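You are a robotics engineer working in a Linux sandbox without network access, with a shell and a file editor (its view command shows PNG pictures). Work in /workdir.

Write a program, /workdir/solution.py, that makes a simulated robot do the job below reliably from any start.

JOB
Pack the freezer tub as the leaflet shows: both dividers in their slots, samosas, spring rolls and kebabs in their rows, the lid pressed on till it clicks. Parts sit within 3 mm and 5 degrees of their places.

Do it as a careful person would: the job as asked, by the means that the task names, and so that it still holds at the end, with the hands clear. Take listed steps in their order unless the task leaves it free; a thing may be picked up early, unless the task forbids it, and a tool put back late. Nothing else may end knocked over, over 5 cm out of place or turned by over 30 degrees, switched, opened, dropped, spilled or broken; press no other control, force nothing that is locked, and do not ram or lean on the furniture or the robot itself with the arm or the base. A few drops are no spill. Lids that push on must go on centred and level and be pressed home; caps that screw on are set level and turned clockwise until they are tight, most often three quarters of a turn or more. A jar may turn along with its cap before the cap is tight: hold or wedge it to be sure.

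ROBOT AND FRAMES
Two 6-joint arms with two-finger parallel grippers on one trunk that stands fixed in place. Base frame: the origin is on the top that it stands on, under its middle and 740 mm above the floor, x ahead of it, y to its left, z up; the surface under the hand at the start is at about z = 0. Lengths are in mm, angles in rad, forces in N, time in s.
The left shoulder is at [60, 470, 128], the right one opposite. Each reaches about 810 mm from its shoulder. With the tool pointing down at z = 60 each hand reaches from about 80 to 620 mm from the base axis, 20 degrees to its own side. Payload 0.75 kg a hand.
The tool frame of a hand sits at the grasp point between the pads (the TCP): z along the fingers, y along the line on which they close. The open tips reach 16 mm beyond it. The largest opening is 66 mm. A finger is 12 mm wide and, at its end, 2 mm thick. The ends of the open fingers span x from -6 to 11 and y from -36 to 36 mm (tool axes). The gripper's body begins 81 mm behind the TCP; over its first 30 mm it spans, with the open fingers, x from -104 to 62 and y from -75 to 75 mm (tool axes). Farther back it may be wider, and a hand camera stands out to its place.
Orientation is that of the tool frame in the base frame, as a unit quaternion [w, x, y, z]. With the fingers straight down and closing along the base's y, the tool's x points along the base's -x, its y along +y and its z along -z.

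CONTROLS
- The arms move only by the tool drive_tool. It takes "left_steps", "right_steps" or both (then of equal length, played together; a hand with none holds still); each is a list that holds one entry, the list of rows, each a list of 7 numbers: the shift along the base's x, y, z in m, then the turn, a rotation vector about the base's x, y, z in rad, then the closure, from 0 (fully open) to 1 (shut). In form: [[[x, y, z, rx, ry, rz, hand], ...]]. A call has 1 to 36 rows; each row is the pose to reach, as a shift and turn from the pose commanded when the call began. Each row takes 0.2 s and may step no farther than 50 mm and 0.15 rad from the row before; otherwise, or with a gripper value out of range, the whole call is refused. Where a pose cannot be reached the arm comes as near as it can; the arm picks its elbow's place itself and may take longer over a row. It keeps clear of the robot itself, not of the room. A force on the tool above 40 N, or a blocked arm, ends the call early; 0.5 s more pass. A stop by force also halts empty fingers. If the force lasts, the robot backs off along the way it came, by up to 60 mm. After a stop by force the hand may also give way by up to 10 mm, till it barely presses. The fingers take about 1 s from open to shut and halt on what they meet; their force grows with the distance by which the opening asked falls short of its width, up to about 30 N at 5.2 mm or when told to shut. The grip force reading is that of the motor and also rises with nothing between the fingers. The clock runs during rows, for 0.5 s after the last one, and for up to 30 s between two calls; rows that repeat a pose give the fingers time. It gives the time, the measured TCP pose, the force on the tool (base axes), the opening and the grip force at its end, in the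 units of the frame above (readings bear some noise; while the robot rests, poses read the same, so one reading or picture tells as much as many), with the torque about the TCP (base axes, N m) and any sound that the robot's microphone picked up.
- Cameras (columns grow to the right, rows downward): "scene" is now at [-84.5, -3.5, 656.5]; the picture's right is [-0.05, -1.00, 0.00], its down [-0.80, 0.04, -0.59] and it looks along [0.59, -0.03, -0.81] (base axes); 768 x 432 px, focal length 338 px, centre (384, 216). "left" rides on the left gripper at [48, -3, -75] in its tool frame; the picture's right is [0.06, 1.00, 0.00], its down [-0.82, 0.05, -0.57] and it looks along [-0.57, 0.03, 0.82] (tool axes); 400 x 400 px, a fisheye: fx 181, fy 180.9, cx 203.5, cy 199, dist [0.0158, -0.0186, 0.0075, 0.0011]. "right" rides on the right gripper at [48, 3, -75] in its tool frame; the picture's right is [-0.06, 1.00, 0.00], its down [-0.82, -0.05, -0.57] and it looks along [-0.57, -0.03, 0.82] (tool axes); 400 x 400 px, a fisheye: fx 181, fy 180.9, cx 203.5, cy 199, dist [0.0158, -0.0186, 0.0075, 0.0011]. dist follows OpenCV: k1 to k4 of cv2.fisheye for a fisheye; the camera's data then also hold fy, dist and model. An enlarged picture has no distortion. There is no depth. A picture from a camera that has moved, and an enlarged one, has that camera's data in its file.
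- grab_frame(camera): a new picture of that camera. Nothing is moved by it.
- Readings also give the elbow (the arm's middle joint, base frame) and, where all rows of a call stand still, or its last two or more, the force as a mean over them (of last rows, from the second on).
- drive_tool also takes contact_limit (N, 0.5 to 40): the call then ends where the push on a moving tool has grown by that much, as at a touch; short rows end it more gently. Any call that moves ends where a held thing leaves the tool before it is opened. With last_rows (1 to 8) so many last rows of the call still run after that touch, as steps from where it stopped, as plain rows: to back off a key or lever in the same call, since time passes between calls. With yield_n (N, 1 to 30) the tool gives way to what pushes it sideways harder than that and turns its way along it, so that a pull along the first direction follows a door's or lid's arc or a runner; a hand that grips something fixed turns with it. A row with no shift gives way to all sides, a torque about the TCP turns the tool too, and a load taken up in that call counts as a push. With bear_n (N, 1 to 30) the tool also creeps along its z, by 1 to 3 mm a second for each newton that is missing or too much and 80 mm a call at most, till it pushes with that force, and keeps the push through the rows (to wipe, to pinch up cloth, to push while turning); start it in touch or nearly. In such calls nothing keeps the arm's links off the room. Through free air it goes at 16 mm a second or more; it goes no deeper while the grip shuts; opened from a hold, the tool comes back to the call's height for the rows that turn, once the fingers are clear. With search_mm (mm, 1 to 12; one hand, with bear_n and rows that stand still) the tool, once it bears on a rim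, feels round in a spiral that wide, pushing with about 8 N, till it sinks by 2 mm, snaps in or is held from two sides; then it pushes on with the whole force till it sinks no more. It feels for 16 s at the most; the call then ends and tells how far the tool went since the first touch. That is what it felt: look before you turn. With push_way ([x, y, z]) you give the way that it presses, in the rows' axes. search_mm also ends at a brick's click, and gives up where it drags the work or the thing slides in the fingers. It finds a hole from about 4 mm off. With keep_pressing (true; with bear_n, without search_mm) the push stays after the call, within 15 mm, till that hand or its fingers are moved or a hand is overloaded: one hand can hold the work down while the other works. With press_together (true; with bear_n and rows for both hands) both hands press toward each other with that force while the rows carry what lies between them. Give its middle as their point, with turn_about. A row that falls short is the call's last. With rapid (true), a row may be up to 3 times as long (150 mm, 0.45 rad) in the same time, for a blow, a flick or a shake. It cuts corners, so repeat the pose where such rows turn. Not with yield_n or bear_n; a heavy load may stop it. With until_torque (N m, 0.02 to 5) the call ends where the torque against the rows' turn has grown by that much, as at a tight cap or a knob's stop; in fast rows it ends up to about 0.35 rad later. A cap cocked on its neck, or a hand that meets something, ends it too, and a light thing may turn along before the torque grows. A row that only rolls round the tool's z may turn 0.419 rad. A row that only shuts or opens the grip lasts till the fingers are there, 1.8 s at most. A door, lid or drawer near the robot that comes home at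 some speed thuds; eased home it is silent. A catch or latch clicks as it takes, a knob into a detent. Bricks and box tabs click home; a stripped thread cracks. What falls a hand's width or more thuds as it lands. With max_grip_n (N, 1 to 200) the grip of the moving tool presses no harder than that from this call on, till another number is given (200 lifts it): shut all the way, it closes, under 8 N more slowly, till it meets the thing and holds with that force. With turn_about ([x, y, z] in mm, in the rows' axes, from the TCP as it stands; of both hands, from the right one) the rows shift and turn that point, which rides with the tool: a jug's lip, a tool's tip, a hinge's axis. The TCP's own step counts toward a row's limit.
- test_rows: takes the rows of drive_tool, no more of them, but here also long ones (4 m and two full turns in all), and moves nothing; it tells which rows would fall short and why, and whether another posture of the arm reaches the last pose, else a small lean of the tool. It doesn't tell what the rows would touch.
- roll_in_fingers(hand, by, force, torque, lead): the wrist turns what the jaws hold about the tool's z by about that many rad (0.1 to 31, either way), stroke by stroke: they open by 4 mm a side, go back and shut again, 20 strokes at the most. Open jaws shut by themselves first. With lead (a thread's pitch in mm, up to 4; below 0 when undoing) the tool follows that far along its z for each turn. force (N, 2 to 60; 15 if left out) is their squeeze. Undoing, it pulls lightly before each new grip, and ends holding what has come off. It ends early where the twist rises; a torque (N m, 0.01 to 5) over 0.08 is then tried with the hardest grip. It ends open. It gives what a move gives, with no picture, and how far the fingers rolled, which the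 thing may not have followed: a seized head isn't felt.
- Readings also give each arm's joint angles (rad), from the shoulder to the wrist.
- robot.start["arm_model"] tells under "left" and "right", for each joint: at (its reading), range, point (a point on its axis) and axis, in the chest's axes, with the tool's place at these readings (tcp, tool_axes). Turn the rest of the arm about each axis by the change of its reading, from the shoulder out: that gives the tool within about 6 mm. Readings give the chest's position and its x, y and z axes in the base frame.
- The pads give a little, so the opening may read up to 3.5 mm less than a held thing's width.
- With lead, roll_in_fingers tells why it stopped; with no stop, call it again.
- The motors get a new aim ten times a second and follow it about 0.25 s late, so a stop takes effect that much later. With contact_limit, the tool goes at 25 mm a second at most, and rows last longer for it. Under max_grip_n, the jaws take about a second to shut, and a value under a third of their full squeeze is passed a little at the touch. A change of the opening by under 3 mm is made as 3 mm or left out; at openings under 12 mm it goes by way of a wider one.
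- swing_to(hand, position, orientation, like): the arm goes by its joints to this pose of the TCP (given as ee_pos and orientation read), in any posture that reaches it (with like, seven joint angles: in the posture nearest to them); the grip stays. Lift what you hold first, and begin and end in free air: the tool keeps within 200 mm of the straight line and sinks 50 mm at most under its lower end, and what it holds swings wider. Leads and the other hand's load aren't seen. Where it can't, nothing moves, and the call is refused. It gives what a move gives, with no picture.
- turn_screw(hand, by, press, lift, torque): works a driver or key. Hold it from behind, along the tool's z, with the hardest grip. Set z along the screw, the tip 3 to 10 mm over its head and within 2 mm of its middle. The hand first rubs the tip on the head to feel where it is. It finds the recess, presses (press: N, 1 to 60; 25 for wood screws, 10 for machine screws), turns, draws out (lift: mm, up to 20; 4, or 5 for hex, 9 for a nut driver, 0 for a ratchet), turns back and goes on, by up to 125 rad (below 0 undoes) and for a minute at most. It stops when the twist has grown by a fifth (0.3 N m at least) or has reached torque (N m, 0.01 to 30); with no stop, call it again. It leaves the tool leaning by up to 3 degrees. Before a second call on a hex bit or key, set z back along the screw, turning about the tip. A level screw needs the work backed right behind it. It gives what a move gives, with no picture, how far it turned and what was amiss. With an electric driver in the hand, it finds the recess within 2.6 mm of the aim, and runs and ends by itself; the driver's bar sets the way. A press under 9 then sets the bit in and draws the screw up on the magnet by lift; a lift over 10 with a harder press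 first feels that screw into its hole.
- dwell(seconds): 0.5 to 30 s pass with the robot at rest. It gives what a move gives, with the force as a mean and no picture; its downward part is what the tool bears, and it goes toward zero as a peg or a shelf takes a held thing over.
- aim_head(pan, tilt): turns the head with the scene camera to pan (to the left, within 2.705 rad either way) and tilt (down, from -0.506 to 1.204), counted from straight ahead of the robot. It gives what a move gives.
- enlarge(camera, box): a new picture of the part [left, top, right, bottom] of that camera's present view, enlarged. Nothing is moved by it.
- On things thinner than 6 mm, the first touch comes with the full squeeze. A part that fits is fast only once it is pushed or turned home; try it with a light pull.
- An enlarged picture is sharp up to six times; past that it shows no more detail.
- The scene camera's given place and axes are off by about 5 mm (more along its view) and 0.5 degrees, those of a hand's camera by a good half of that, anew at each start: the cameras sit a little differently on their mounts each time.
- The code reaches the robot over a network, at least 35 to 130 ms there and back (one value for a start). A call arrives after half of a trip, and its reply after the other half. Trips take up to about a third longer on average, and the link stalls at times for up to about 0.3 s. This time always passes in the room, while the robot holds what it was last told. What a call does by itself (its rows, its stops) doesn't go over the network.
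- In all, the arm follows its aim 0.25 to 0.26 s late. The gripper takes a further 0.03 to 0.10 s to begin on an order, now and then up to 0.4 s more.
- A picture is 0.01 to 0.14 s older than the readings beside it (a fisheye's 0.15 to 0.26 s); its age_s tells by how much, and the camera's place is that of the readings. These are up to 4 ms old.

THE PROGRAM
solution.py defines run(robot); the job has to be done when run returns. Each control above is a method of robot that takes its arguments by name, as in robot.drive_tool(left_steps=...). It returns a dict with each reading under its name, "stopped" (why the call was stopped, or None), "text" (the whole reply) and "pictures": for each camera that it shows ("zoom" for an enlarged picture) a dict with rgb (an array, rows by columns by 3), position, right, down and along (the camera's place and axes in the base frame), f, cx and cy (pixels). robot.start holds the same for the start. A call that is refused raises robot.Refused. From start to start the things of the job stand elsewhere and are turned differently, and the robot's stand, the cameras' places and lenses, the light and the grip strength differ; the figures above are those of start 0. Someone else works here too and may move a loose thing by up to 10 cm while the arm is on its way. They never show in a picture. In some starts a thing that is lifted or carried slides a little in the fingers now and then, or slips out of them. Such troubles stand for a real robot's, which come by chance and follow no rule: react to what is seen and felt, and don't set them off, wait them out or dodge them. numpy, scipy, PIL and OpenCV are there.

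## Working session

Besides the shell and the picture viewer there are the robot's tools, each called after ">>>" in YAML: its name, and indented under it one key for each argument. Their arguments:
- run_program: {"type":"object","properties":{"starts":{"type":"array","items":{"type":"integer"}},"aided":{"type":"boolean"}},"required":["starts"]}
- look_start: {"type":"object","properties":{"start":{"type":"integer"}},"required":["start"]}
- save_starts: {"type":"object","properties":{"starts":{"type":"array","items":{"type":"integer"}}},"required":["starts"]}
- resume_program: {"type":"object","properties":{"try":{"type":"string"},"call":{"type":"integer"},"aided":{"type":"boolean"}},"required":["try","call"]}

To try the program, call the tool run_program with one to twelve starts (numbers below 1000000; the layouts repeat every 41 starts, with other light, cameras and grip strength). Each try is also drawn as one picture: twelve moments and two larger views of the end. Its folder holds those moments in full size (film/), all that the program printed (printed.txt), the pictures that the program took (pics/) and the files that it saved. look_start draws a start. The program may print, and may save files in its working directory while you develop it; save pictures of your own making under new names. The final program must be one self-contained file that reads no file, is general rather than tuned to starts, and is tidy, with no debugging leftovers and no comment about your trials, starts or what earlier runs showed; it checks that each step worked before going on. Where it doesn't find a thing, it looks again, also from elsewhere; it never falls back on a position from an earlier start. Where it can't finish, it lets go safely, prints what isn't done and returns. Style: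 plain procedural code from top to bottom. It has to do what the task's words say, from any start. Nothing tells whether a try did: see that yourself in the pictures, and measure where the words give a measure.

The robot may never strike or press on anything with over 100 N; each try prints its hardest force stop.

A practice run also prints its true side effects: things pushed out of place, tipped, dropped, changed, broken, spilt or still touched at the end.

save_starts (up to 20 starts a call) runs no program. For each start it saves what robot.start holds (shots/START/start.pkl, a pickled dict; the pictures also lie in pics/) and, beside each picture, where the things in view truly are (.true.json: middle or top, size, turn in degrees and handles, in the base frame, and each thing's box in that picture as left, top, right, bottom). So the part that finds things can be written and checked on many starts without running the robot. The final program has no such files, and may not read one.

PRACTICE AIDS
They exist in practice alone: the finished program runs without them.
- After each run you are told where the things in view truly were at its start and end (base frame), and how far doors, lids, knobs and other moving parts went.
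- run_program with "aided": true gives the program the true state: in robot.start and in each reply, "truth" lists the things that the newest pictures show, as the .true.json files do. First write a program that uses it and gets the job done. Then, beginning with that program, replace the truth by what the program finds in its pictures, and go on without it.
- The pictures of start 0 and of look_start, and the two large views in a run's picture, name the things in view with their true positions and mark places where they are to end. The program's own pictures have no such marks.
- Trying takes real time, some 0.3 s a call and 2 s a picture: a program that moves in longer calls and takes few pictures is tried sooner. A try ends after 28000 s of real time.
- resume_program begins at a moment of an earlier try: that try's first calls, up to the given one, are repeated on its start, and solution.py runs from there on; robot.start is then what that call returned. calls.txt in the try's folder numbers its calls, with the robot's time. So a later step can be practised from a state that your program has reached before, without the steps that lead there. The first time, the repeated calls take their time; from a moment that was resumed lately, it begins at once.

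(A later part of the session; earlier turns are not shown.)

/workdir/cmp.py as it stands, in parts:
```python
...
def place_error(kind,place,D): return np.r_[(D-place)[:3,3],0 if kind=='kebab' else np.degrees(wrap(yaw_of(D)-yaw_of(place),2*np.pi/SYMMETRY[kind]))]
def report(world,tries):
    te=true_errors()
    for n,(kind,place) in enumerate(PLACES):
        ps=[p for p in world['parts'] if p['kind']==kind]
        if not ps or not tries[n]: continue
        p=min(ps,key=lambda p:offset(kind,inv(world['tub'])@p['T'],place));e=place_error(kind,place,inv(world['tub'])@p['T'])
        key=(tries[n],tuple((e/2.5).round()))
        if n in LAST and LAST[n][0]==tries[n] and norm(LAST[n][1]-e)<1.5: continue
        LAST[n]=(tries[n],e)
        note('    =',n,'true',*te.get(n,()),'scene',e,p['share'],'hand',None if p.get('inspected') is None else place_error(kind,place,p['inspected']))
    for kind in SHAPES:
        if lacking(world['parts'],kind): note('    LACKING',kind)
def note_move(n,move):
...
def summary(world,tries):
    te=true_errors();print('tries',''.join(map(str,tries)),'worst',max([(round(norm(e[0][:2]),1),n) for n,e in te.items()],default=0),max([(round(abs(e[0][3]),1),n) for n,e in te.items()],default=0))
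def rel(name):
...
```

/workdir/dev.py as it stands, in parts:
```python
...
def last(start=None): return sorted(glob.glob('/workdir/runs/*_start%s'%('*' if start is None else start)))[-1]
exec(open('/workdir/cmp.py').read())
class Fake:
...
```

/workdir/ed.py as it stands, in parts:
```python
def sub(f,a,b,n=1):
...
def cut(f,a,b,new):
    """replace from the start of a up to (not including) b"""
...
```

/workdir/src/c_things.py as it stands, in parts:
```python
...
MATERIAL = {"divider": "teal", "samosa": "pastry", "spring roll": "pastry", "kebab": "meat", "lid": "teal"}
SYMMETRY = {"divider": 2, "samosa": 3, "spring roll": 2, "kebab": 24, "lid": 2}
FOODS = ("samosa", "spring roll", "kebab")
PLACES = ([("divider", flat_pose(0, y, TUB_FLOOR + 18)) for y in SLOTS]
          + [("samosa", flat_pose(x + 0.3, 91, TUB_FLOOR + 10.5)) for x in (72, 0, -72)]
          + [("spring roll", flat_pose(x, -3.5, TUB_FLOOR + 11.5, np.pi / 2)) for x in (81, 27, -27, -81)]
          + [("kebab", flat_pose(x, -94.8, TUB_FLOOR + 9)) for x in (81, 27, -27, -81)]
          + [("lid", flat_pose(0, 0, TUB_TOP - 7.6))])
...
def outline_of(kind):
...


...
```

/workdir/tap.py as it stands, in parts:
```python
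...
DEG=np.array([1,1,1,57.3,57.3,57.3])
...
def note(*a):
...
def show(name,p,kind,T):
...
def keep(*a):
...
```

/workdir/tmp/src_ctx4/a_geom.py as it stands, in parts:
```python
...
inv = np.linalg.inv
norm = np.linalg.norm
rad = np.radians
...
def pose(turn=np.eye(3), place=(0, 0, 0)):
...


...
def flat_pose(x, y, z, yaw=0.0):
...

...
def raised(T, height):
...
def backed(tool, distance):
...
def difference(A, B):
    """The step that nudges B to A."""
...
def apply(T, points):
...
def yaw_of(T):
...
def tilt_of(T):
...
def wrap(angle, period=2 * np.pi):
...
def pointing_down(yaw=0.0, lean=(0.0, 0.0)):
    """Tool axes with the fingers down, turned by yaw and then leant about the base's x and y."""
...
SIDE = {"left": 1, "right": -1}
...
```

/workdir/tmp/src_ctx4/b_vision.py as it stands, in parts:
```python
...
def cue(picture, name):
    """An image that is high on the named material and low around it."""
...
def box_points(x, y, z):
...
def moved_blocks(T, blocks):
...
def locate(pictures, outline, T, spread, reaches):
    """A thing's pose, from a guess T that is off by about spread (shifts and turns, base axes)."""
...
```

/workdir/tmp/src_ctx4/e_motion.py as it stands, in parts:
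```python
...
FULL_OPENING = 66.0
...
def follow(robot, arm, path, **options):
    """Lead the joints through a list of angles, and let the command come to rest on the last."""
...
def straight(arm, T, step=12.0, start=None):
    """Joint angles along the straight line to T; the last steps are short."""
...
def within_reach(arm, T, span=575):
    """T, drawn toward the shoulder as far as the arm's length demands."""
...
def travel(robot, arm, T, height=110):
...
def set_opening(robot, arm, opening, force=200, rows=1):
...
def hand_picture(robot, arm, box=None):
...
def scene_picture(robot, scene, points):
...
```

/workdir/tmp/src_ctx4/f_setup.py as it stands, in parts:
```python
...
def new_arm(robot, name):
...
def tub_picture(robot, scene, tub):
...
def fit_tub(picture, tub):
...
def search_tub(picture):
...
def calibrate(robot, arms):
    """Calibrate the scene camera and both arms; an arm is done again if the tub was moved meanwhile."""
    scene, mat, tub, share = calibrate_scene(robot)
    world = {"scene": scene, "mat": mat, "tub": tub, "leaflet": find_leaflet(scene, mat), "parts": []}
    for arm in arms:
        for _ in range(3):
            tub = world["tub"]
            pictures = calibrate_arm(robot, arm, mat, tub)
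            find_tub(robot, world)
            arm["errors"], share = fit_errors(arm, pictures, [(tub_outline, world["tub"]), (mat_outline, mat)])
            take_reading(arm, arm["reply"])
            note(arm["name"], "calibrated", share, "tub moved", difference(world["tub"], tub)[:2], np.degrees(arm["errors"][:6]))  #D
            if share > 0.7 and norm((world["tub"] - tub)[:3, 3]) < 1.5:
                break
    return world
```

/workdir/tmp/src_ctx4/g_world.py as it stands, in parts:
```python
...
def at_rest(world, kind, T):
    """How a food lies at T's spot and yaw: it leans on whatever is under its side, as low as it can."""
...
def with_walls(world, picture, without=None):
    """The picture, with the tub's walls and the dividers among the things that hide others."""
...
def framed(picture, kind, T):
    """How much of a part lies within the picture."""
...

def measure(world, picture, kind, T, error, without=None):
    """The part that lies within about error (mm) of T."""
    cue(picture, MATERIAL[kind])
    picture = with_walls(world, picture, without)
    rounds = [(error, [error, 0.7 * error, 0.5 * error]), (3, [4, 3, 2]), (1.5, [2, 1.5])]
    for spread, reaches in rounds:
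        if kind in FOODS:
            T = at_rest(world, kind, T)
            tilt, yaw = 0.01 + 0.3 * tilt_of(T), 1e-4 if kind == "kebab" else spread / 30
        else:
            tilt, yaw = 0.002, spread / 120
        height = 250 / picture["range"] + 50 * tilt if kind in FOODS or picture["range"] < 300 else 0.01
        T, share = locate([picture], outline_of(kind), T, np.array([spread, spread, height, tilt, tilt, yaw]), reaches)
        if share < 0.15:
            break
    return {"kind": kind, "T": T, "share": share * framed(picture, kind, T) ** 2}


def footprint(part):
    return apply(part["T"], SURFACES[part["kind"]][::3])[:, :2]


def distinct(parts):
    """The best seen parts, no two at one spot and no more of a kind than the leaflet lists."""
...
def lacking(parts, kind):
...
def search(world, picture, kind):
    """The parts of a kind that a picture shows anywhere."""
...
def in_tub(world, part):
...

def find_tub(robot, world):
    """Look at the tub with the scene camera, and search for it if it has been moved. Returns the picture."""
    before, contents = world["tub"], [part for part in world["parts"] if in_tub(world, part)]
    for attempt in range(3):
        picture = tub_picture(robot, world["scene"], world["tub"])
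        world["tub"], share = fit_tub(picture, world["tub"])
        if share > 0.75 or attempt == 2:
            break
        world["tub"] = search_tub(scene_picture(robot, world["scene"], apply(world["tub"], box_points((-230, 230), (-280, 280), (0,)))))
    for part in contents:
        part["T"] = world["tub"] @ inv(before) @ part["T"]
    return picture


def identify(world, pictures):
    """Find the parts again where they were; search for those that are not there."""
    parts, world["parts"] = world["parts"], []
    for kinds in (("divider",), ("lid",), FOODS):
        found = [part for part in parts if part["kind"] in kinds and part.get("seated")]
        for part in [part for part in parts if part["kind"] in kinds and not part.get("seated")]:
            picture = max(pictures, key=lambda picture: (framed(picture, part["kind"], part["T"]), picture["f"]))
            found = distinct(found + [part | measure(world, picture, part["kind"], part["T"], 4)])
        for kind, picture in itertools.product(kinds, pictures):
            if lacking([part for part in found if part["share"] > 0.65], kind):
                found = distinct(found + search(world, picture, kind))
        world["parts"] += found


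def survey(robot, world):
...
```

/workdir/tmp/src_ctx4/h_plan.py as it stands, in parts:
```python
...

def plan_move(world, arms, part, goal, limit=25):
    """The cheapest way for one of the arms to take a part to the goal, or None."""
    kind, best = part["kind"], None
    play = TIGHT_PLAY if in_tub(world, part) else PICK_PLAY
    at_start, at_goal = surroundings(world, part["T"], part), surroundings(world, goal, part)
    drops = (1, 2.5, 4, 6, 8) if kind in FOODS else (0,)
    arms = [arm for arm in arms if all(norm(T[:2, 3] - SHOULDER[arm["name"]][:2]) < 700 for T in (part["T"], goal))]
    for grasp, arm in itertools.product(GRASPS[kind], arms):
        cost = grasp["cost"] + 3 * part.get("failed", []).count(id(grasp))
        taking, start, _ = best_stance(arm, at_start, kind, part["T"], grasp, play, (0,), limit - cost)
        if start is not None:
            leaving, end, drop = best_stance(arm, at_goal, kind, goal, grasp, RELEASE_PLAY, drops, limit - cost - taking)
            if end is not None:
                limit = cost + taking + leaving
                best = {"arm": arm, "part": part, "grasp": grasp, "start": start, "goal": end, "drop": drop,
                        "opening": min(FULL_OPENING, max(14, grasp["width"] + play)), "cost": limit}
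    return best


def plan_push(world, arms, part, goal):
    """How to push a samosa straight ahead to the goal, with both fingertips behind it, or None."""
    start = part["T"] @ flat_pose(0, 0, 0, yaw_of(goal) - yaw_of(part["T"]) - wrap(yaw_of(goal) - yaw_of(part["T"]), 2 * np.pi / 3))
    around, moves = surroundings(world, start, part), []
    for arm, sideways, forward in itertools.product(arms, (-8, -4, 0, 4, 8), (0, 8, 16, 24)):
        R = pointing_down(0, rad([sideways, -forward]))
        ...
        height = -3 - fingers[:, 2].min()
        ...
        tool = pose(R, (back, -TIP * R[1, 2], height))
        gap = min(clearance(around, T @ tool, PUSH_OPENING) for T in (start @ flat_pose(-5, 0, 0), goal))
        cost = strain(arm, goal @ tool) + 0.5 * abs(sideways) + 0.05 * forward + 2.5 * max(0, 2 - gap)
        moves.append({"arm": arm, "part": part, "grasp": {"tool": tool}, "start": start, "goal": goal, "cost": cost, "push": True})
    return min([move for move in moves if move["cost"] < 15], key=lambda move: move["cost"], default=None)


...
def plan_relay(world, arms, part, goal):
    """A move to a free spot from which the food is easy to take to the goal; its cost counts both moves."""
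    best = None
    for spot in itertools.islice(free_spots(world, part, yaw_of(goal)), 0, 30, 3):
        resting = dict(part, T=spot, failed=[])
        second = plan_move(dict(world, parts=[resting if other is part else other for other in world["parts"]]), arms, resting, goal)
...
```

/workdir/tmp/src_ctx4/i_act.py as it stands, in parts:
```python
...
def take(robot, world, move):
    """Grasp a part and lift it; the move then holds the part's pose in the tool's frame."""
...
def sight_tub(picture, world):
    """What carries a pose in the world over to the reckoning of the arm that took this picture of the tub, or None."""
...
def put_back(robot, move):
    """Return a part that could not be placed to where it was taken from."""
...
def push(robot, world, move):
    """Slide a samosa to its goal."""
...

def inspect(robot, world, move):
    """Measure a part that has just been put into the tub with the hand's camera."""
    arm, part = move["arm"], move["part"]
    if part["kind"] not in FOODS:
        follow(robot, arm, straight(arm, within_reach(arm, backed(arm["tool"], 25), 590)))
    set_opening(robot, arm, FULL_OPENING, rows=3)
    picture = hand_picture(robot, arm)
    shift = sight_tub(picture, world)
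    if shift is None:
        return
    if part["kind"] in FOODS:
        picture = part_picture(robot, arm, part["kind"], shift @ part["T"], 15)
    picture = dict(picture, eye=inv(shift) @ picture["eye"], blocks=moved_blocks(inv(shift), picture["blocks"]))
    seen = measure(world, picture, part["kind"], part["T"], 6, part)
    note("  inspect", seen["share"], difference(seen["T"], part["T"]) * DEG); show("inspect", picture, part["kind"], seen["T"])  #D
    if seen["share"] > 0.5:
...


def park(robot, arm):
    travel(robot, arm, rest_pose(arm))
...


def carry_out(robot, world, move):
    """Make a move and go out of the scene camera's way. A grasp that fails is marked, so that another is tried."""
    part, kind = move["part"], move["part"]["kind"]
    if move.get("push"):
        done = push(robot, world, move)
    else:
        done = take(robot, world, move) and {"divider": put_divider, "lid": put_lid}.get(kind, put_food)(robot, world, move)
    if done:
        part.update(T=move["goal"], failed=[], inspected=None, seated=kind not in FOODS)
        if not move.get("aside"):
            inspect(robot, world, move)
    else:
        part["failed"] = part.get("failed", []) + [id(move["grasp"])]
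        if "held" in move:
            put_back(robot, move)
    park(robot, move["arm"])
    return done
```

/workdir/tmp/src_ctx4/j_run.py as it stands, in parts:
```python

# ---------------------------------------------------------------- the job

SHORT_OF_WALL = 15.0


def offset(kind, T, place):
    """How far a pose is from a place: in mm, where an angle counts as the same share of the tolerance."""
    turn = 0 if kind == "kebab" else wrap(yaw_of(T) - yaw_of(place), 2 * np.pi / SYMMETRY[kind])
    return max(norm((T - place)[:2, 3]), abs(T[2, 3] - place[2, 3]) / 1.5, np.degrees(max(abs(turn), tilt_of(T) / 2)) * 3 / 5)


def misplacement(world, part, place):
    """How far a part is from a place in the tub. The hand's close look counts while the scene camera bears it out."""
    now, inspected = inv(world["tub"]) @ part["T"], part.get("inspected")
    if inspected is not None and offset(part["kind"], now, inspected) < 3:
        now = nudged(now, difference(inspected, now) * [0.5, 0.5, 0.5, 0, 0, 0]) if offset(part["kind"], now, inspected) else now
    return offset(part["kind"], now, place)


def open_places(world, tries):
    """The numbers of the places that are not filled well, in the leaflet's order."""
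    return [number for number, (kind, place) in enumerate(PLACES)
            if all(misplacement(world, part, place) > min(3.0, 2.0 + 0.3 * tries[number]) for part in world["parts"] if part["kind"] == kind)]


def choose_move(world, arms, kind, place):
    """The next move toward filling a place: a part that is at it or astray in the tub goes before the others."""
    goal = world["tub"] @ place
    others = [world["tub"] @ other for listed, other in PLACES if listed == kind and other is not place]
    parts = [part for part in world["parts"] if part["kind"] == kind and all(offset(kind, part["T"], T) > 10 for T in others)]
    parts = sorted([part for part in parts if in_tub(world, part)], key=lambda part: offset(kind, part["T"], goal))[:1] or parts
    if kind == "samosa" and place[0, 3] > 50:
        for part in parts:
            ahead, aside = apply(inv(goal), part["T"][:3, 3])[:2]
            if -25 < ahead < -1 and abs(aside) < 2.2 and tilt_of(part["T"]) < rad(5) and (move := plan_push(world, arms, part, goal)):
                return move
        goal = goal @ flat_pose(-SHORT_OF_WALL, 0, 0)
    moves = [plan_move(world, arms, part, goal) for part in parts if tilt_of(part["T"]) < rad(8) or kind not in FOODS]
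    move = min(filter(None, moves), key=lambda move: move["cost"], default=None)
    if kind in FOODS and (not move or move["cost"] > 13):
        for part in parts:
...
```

View /workdir/tmp/a.png

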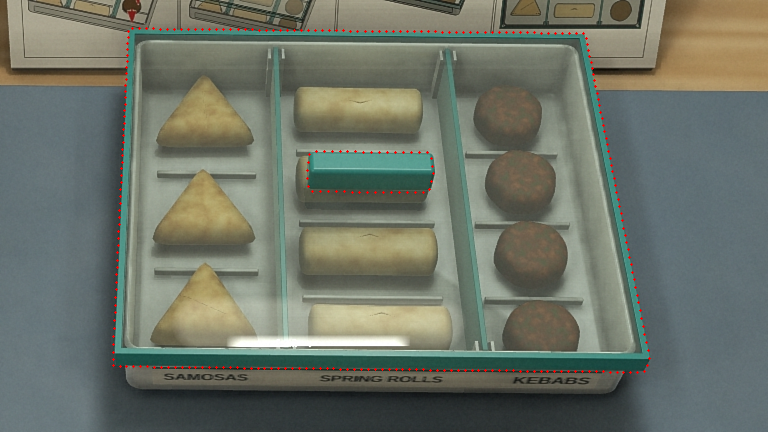

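```bash
cd /workdir && cat > tmp/e2.py <<'EOF'
import sys;sys.path.insert(0,'/workdir')
from ed import *
cut('g_world.py','def measure(','def footprint','''def measure(world, picture, kind, T, error, without=None):
    """The part that lies within about error (mm) of T. From afar, a food with a dark underside seems to lie higher."""
    cue(picture, MATERIAL[kind])
    picture, afar = with_walls(world, picture, without), picture["range"] > 200
    lift = 1.1 * (afar and kind in ("spring roll", "kebab"))
    for spread, reaches in ((error, [error, 0.7 * error, 0.5 * error]), (3, [4, 3, 2]), (1.5, [2, 1.5])):
        if kind in FOODS:
            T = raised(at_rest(world, kind, T), lift)
            tilt, yaw = 0.01 + 0.3 * tilt_of(T), 1e-4 if kind == "kebab" else spread / 30
        else:
            tilt, yaw = 0.002, spread / 120
        height = 250 / picture["range"] + 50 * tilt if kind in FOODS or not afar else 0.01
        T, share = locate([picture], outline_of(kind), T, np.array([spread, spread, height, tilt, tilt, yaw]), reaches)
        if share < 0.15:
            break
    return {"kind": kind, "T": raised(T, -lift), "share": share * (framed(picture, kind, T) ** 2 if afar else 1)}


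''')
cut('g_world.py','def find_tub(','def identify','''def find_tub(robot, world):
    """Look at the tub with the scene camera, and search for it if it has been moved. Returns the picture."""
    before = world["tub"]
    picture = tub_picture(robot, world["scene"], before)
    tub, share = fit_tub(picture, before)
    if share < 0.8:
        guess = search_tub(scene_picture(robot, world["scene"], apply(before, box_points((-230, 230), (-280, 280), (0,)))))
        again = tub_picture(robot, world["scene"], guess)
        picture, tub, share = max((picture, tub, share), (again, *fit_tub(again, guess)), key=lambda sight: sight[2])
    note("  tubshare", share) if share < 0.9 else 0  #D
    if share > 0.6:
        for part in world["parts"]:
            if in_tub(world, part):
                part["T"] = tub @ inv(before) @ part["T"]
        world["tub"] = tub
    return picture


''')
sub('f_setup.py','"parts": []}','"parts": [], "failures": []}')
sub('h_plan.py','''def plan_move(''','''def setbacks(world, arm, part, grasp):
    """What it costs to try again at a spot where a move has failed: the more, the more alike the moves are."""
    return sum(0.5 + (failed["arm"] is arm) * (0.5 + 2 * (failed["grasp"] is grasp))
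               for failed in world["failures"] if norm((failed["start"] - part["T"])[:3, 3]) < 12)


def plan_move(''')
sub('h_plan.py','3 * part.get("failed", []).count(id(grasp))','setbacks(world, arm, part, grasp)')
sub('h_plan.py','''+ 2.5 * max(0, 2 - gap)
        moves''','''+ 2.5 * max(0, 2 - gap) + 5 * setbacks(world, arm, part, None)
        moves''')
sub('h_plan.py','dict(part, T=spot, failed=[])','dict(part, T=spot)')
cut('i_act.py','def inspect(','def park','''def inspect(robot, world, move):
    """Look at a divider that has just been let go, and note whether it stands in its slots."""
    arm, part = move["arm"], move["part"]
    follow(robot, arm, straight(arm, within_reach(arm, backed(arm["tool"], 25), 590)))
    set_opening(robot, arm, FULL_OPENING, rows=3)
    picture = hand_picture(robot, arm)
    shift = sight_tub(picture, world)
    if shift is not None:
        picture = dict(picture, eye=inv(shift) @ picture["eye"], blocks=moved_blocks(inv(shift), picture["blocks"]))
        seen = measure(world, picture, "divider", part["T"], 6, part)
        note("  inspect", seen["share"], difference(seen["T"], part["T"]) * DEG); show("inspect", picture, part["kind"], seen["T"])  #D
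        part["seated"] = seen["share"] > 0.5 and offset("divider", seen["T"], part["T"]) < 3


''')
cut('i_act.py','def carry_out(',None,'''def carry_out(robot, world, move):
    """Make a move and go out of the scene camera's way. A move that fails is noted, so that another is tried."""
    part, kind = move["part"], move["part"]["kind"]
    if move.get("push"):
        done = push(robot, world, move)
    else:
        done = take(robot, world, move) and {"divider": put_divider, "lid": put_lid}.get(kind, put_food)(robot, world, move)
    if done:
        part.update(T=move["goal"], seated=kind == "lid")
        if kind == "divider":
            inspect(robot, world, move)
    else:
        world["failures"].append(move)
        if "held" in move:
            put_back(robot, move)
    park(robot, move["arm"])
    return done


def look_around(robot, world, arms, kind):
    """Search from above, with the hands' cameras, for parts that the scene camera does not show."""
    for arm in arms:
        for x, y in ((300, 520), (420, 330), (400, 60), (200, 120)):
            if lacking(world["parts"], kind) and travel(robot, arm, within_reach(arm, pose(pointing_down(), (x, SIDE[arm["name"]] * y, 190)))):
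                picture = dict(hand_picture(robot, arm), range=300)
                world["parts"] = distinct(world["parts"] + search(world, picture, kind))
        park(robot, arm)
''')
sub('g_world.py','''def footprint(''','''def offset(kind, T, place):
    """How far a pose is from a place: in mm, where an angle counts as the same share of the tolerance."""
    turn = 0 if kind == "kebab" else wrap(yaw_of(T) - yaw_of(place), 2 * np.pi / SYMMETRY[kind])
    return max(norm((T - place)[:2, 3]), abs(T[2, 3] - place[2, 3]) / 1.5, np.degrees(max(abs(turn), tilt_of(T) / 2)) * 3 / 5)


def footprint(''')
open('/workdir/src/j_run.py','w').write('''

# ---------------------------------------------------------------- the job

SHORT_OF_WALL = 15.0
MOST_MOVES = 12


def holders(world):
    """For each place in the tub, the part that is at it or nearly so, or None, and how far off that is."""
    found = []
    for kind, place in PLACES:
        offsets = [(offset(kind, part["T"], world["tub"] @ place), part) for part in world["parts"] if part["kind"] == kind]
        miss, part = min(offsets, key=lambda pair: pair[0], default=(np.inf, None))
        found.append((part, miss) if miss < 10 else (None, np.inf))
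    return found


def next_job(world, first_open):
    """The place to work on and the parts that may go there. What lies astray in the tub goes first."""
    held = [part for part, _ in holders(world)]
    loose = [part for part in world["parts"] if all(part is not other for other in held)]
    astray = max([part for part in loose if in_tub(world, part)], key=lambda part: part["T"][2, 3], default=None)
    if astray:
        return next(number for number, (kind, _) in enumerate(PLACES) if kind == astray["kind"] and not held[number]), [astray]
    return first_open, [held[first_open]] if held[first_open] else [part for part in loose if part["kind"] == PLACES[first_open][0]]


def choose_move(world, arms, parts, kind, place):
    """The next move toward a place. The fingers have no room at the far samosa's, so that one is set down short and pushed."""
    goal = world["tub"] @ place
    if kind == "samosa" and place[0, 3] > 50:
        for part in parts:
            ahead, aside = apply(inv(goal), part["T"][:3, 3])[:2]
            if -25 < ahead < -1 and abs(aside) < 1.8 and tilt_of(part["T"]) < rad(5) and (move := plan_push(world, arms, part, goal)):
                return move
        goal = goal @ flat_pose(-SHORT_OF_WALL, 0, 0)
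    moves = [plan_move(world, arms, part, goal) for part in parts if tilt_of(part["T"]) < rad(8) or kind not in FOODS]
    move = min(filter(None, moves), key=lambda move: move["cost"], default=None)
    if kind in FOODS and (not move or move["cost"] > 13):
        for part in parts:
            relay = plan_relay(world, arms, part, goal)
            if relay and (not move or relay["onward"] + 2.5 < move["cost"]):
                return relay
    return move


def pack(robot, world, arms):
    """Fill the places in the leaflet's order, looking after each move. Returns the numbers of those that stay open."""
    tries, allowed = [0] * len(PLACES), [1.6] * len(PLACES)
    while not any(part["kind"] == "lid" and part.get("seated") for part in world["parts"]):
        survey(robot, world)
        keep(arms, world); report(world, tries)  #D
        misses = [miss for _, miss in holders(world)]
        allowed = [max(limit, 2.4) if miss <= limit else limit for miss, limit in zip(misses, allowed)]
        todo = [number for number, miss in enumerate(misses) if miss > allowed[number] or number == len(PLACES) - 1]
        for part in world["parts"]:
            if part["kind"] != "lid" and len(todo) == 1:
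                part["seated"] = True
        number, parts = next_job(world, todo[0])
        if not parts:
            look_around(robot, world, arms, PLACES[number][0])
            number, parts = next_job(world, todo[0])
        tries[number] += 1
        if tries[number] > MOST_MOVES:
            summary(world, tries)  #D
            return todo
        move = choose_move(world, arms, parts, *PLACES[number])
        note_move(number, move)  #D
        if move and carry_out(robot, world, move) and not move.get("aside"):
            allowed[number] = min(2.9, allowed[number] + 0.2)
    lid = measure(world, tub_picture(robot, world["scene"], world["tub"]), "lid", world["tub"] @ PLACES[-1][1], 4)
    summary(world, tries)  #D
    return [] if lid["share"] > 0.6 and offset("lid", lid["T"], world["tub"] @ PLACES[-1][1]) < 5 else [len(PLACES) - 1]


def run(robot):
    arms = [new_arm(robot, name) for name in SIDE]
    world = calibrate(robot, arms)
    todo = pack(robot, world, arms)
    print("Not done: " + ", ".join(PLACES[number][0] for number in todo) if todo else "The tub is packed and closed.")
''')
sub('/workdir/cmp.py',",p['share'],'hand',None if p.get('inspected') is None else place_error(kind,place,p['inspected']))",",p['share'])")
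sub('/workdir/cmp.py',"if not ps or not tries[n]: continue","if not ps or not tries[n] or offset(kind,inv(world['tub'])@min(ps,key=lambda p:offset(kind,inv(world['tub'])@p['T'],place))['T'],place)>25: continue")
sub('/workdir/cmp.py',"''.join(map(str,tries))","''.join('%x'%t for t in tries)")
EOF
python tmp/e2.py && ./build.sh cmp.py tap.py && echo ok
```

```text
ok
```

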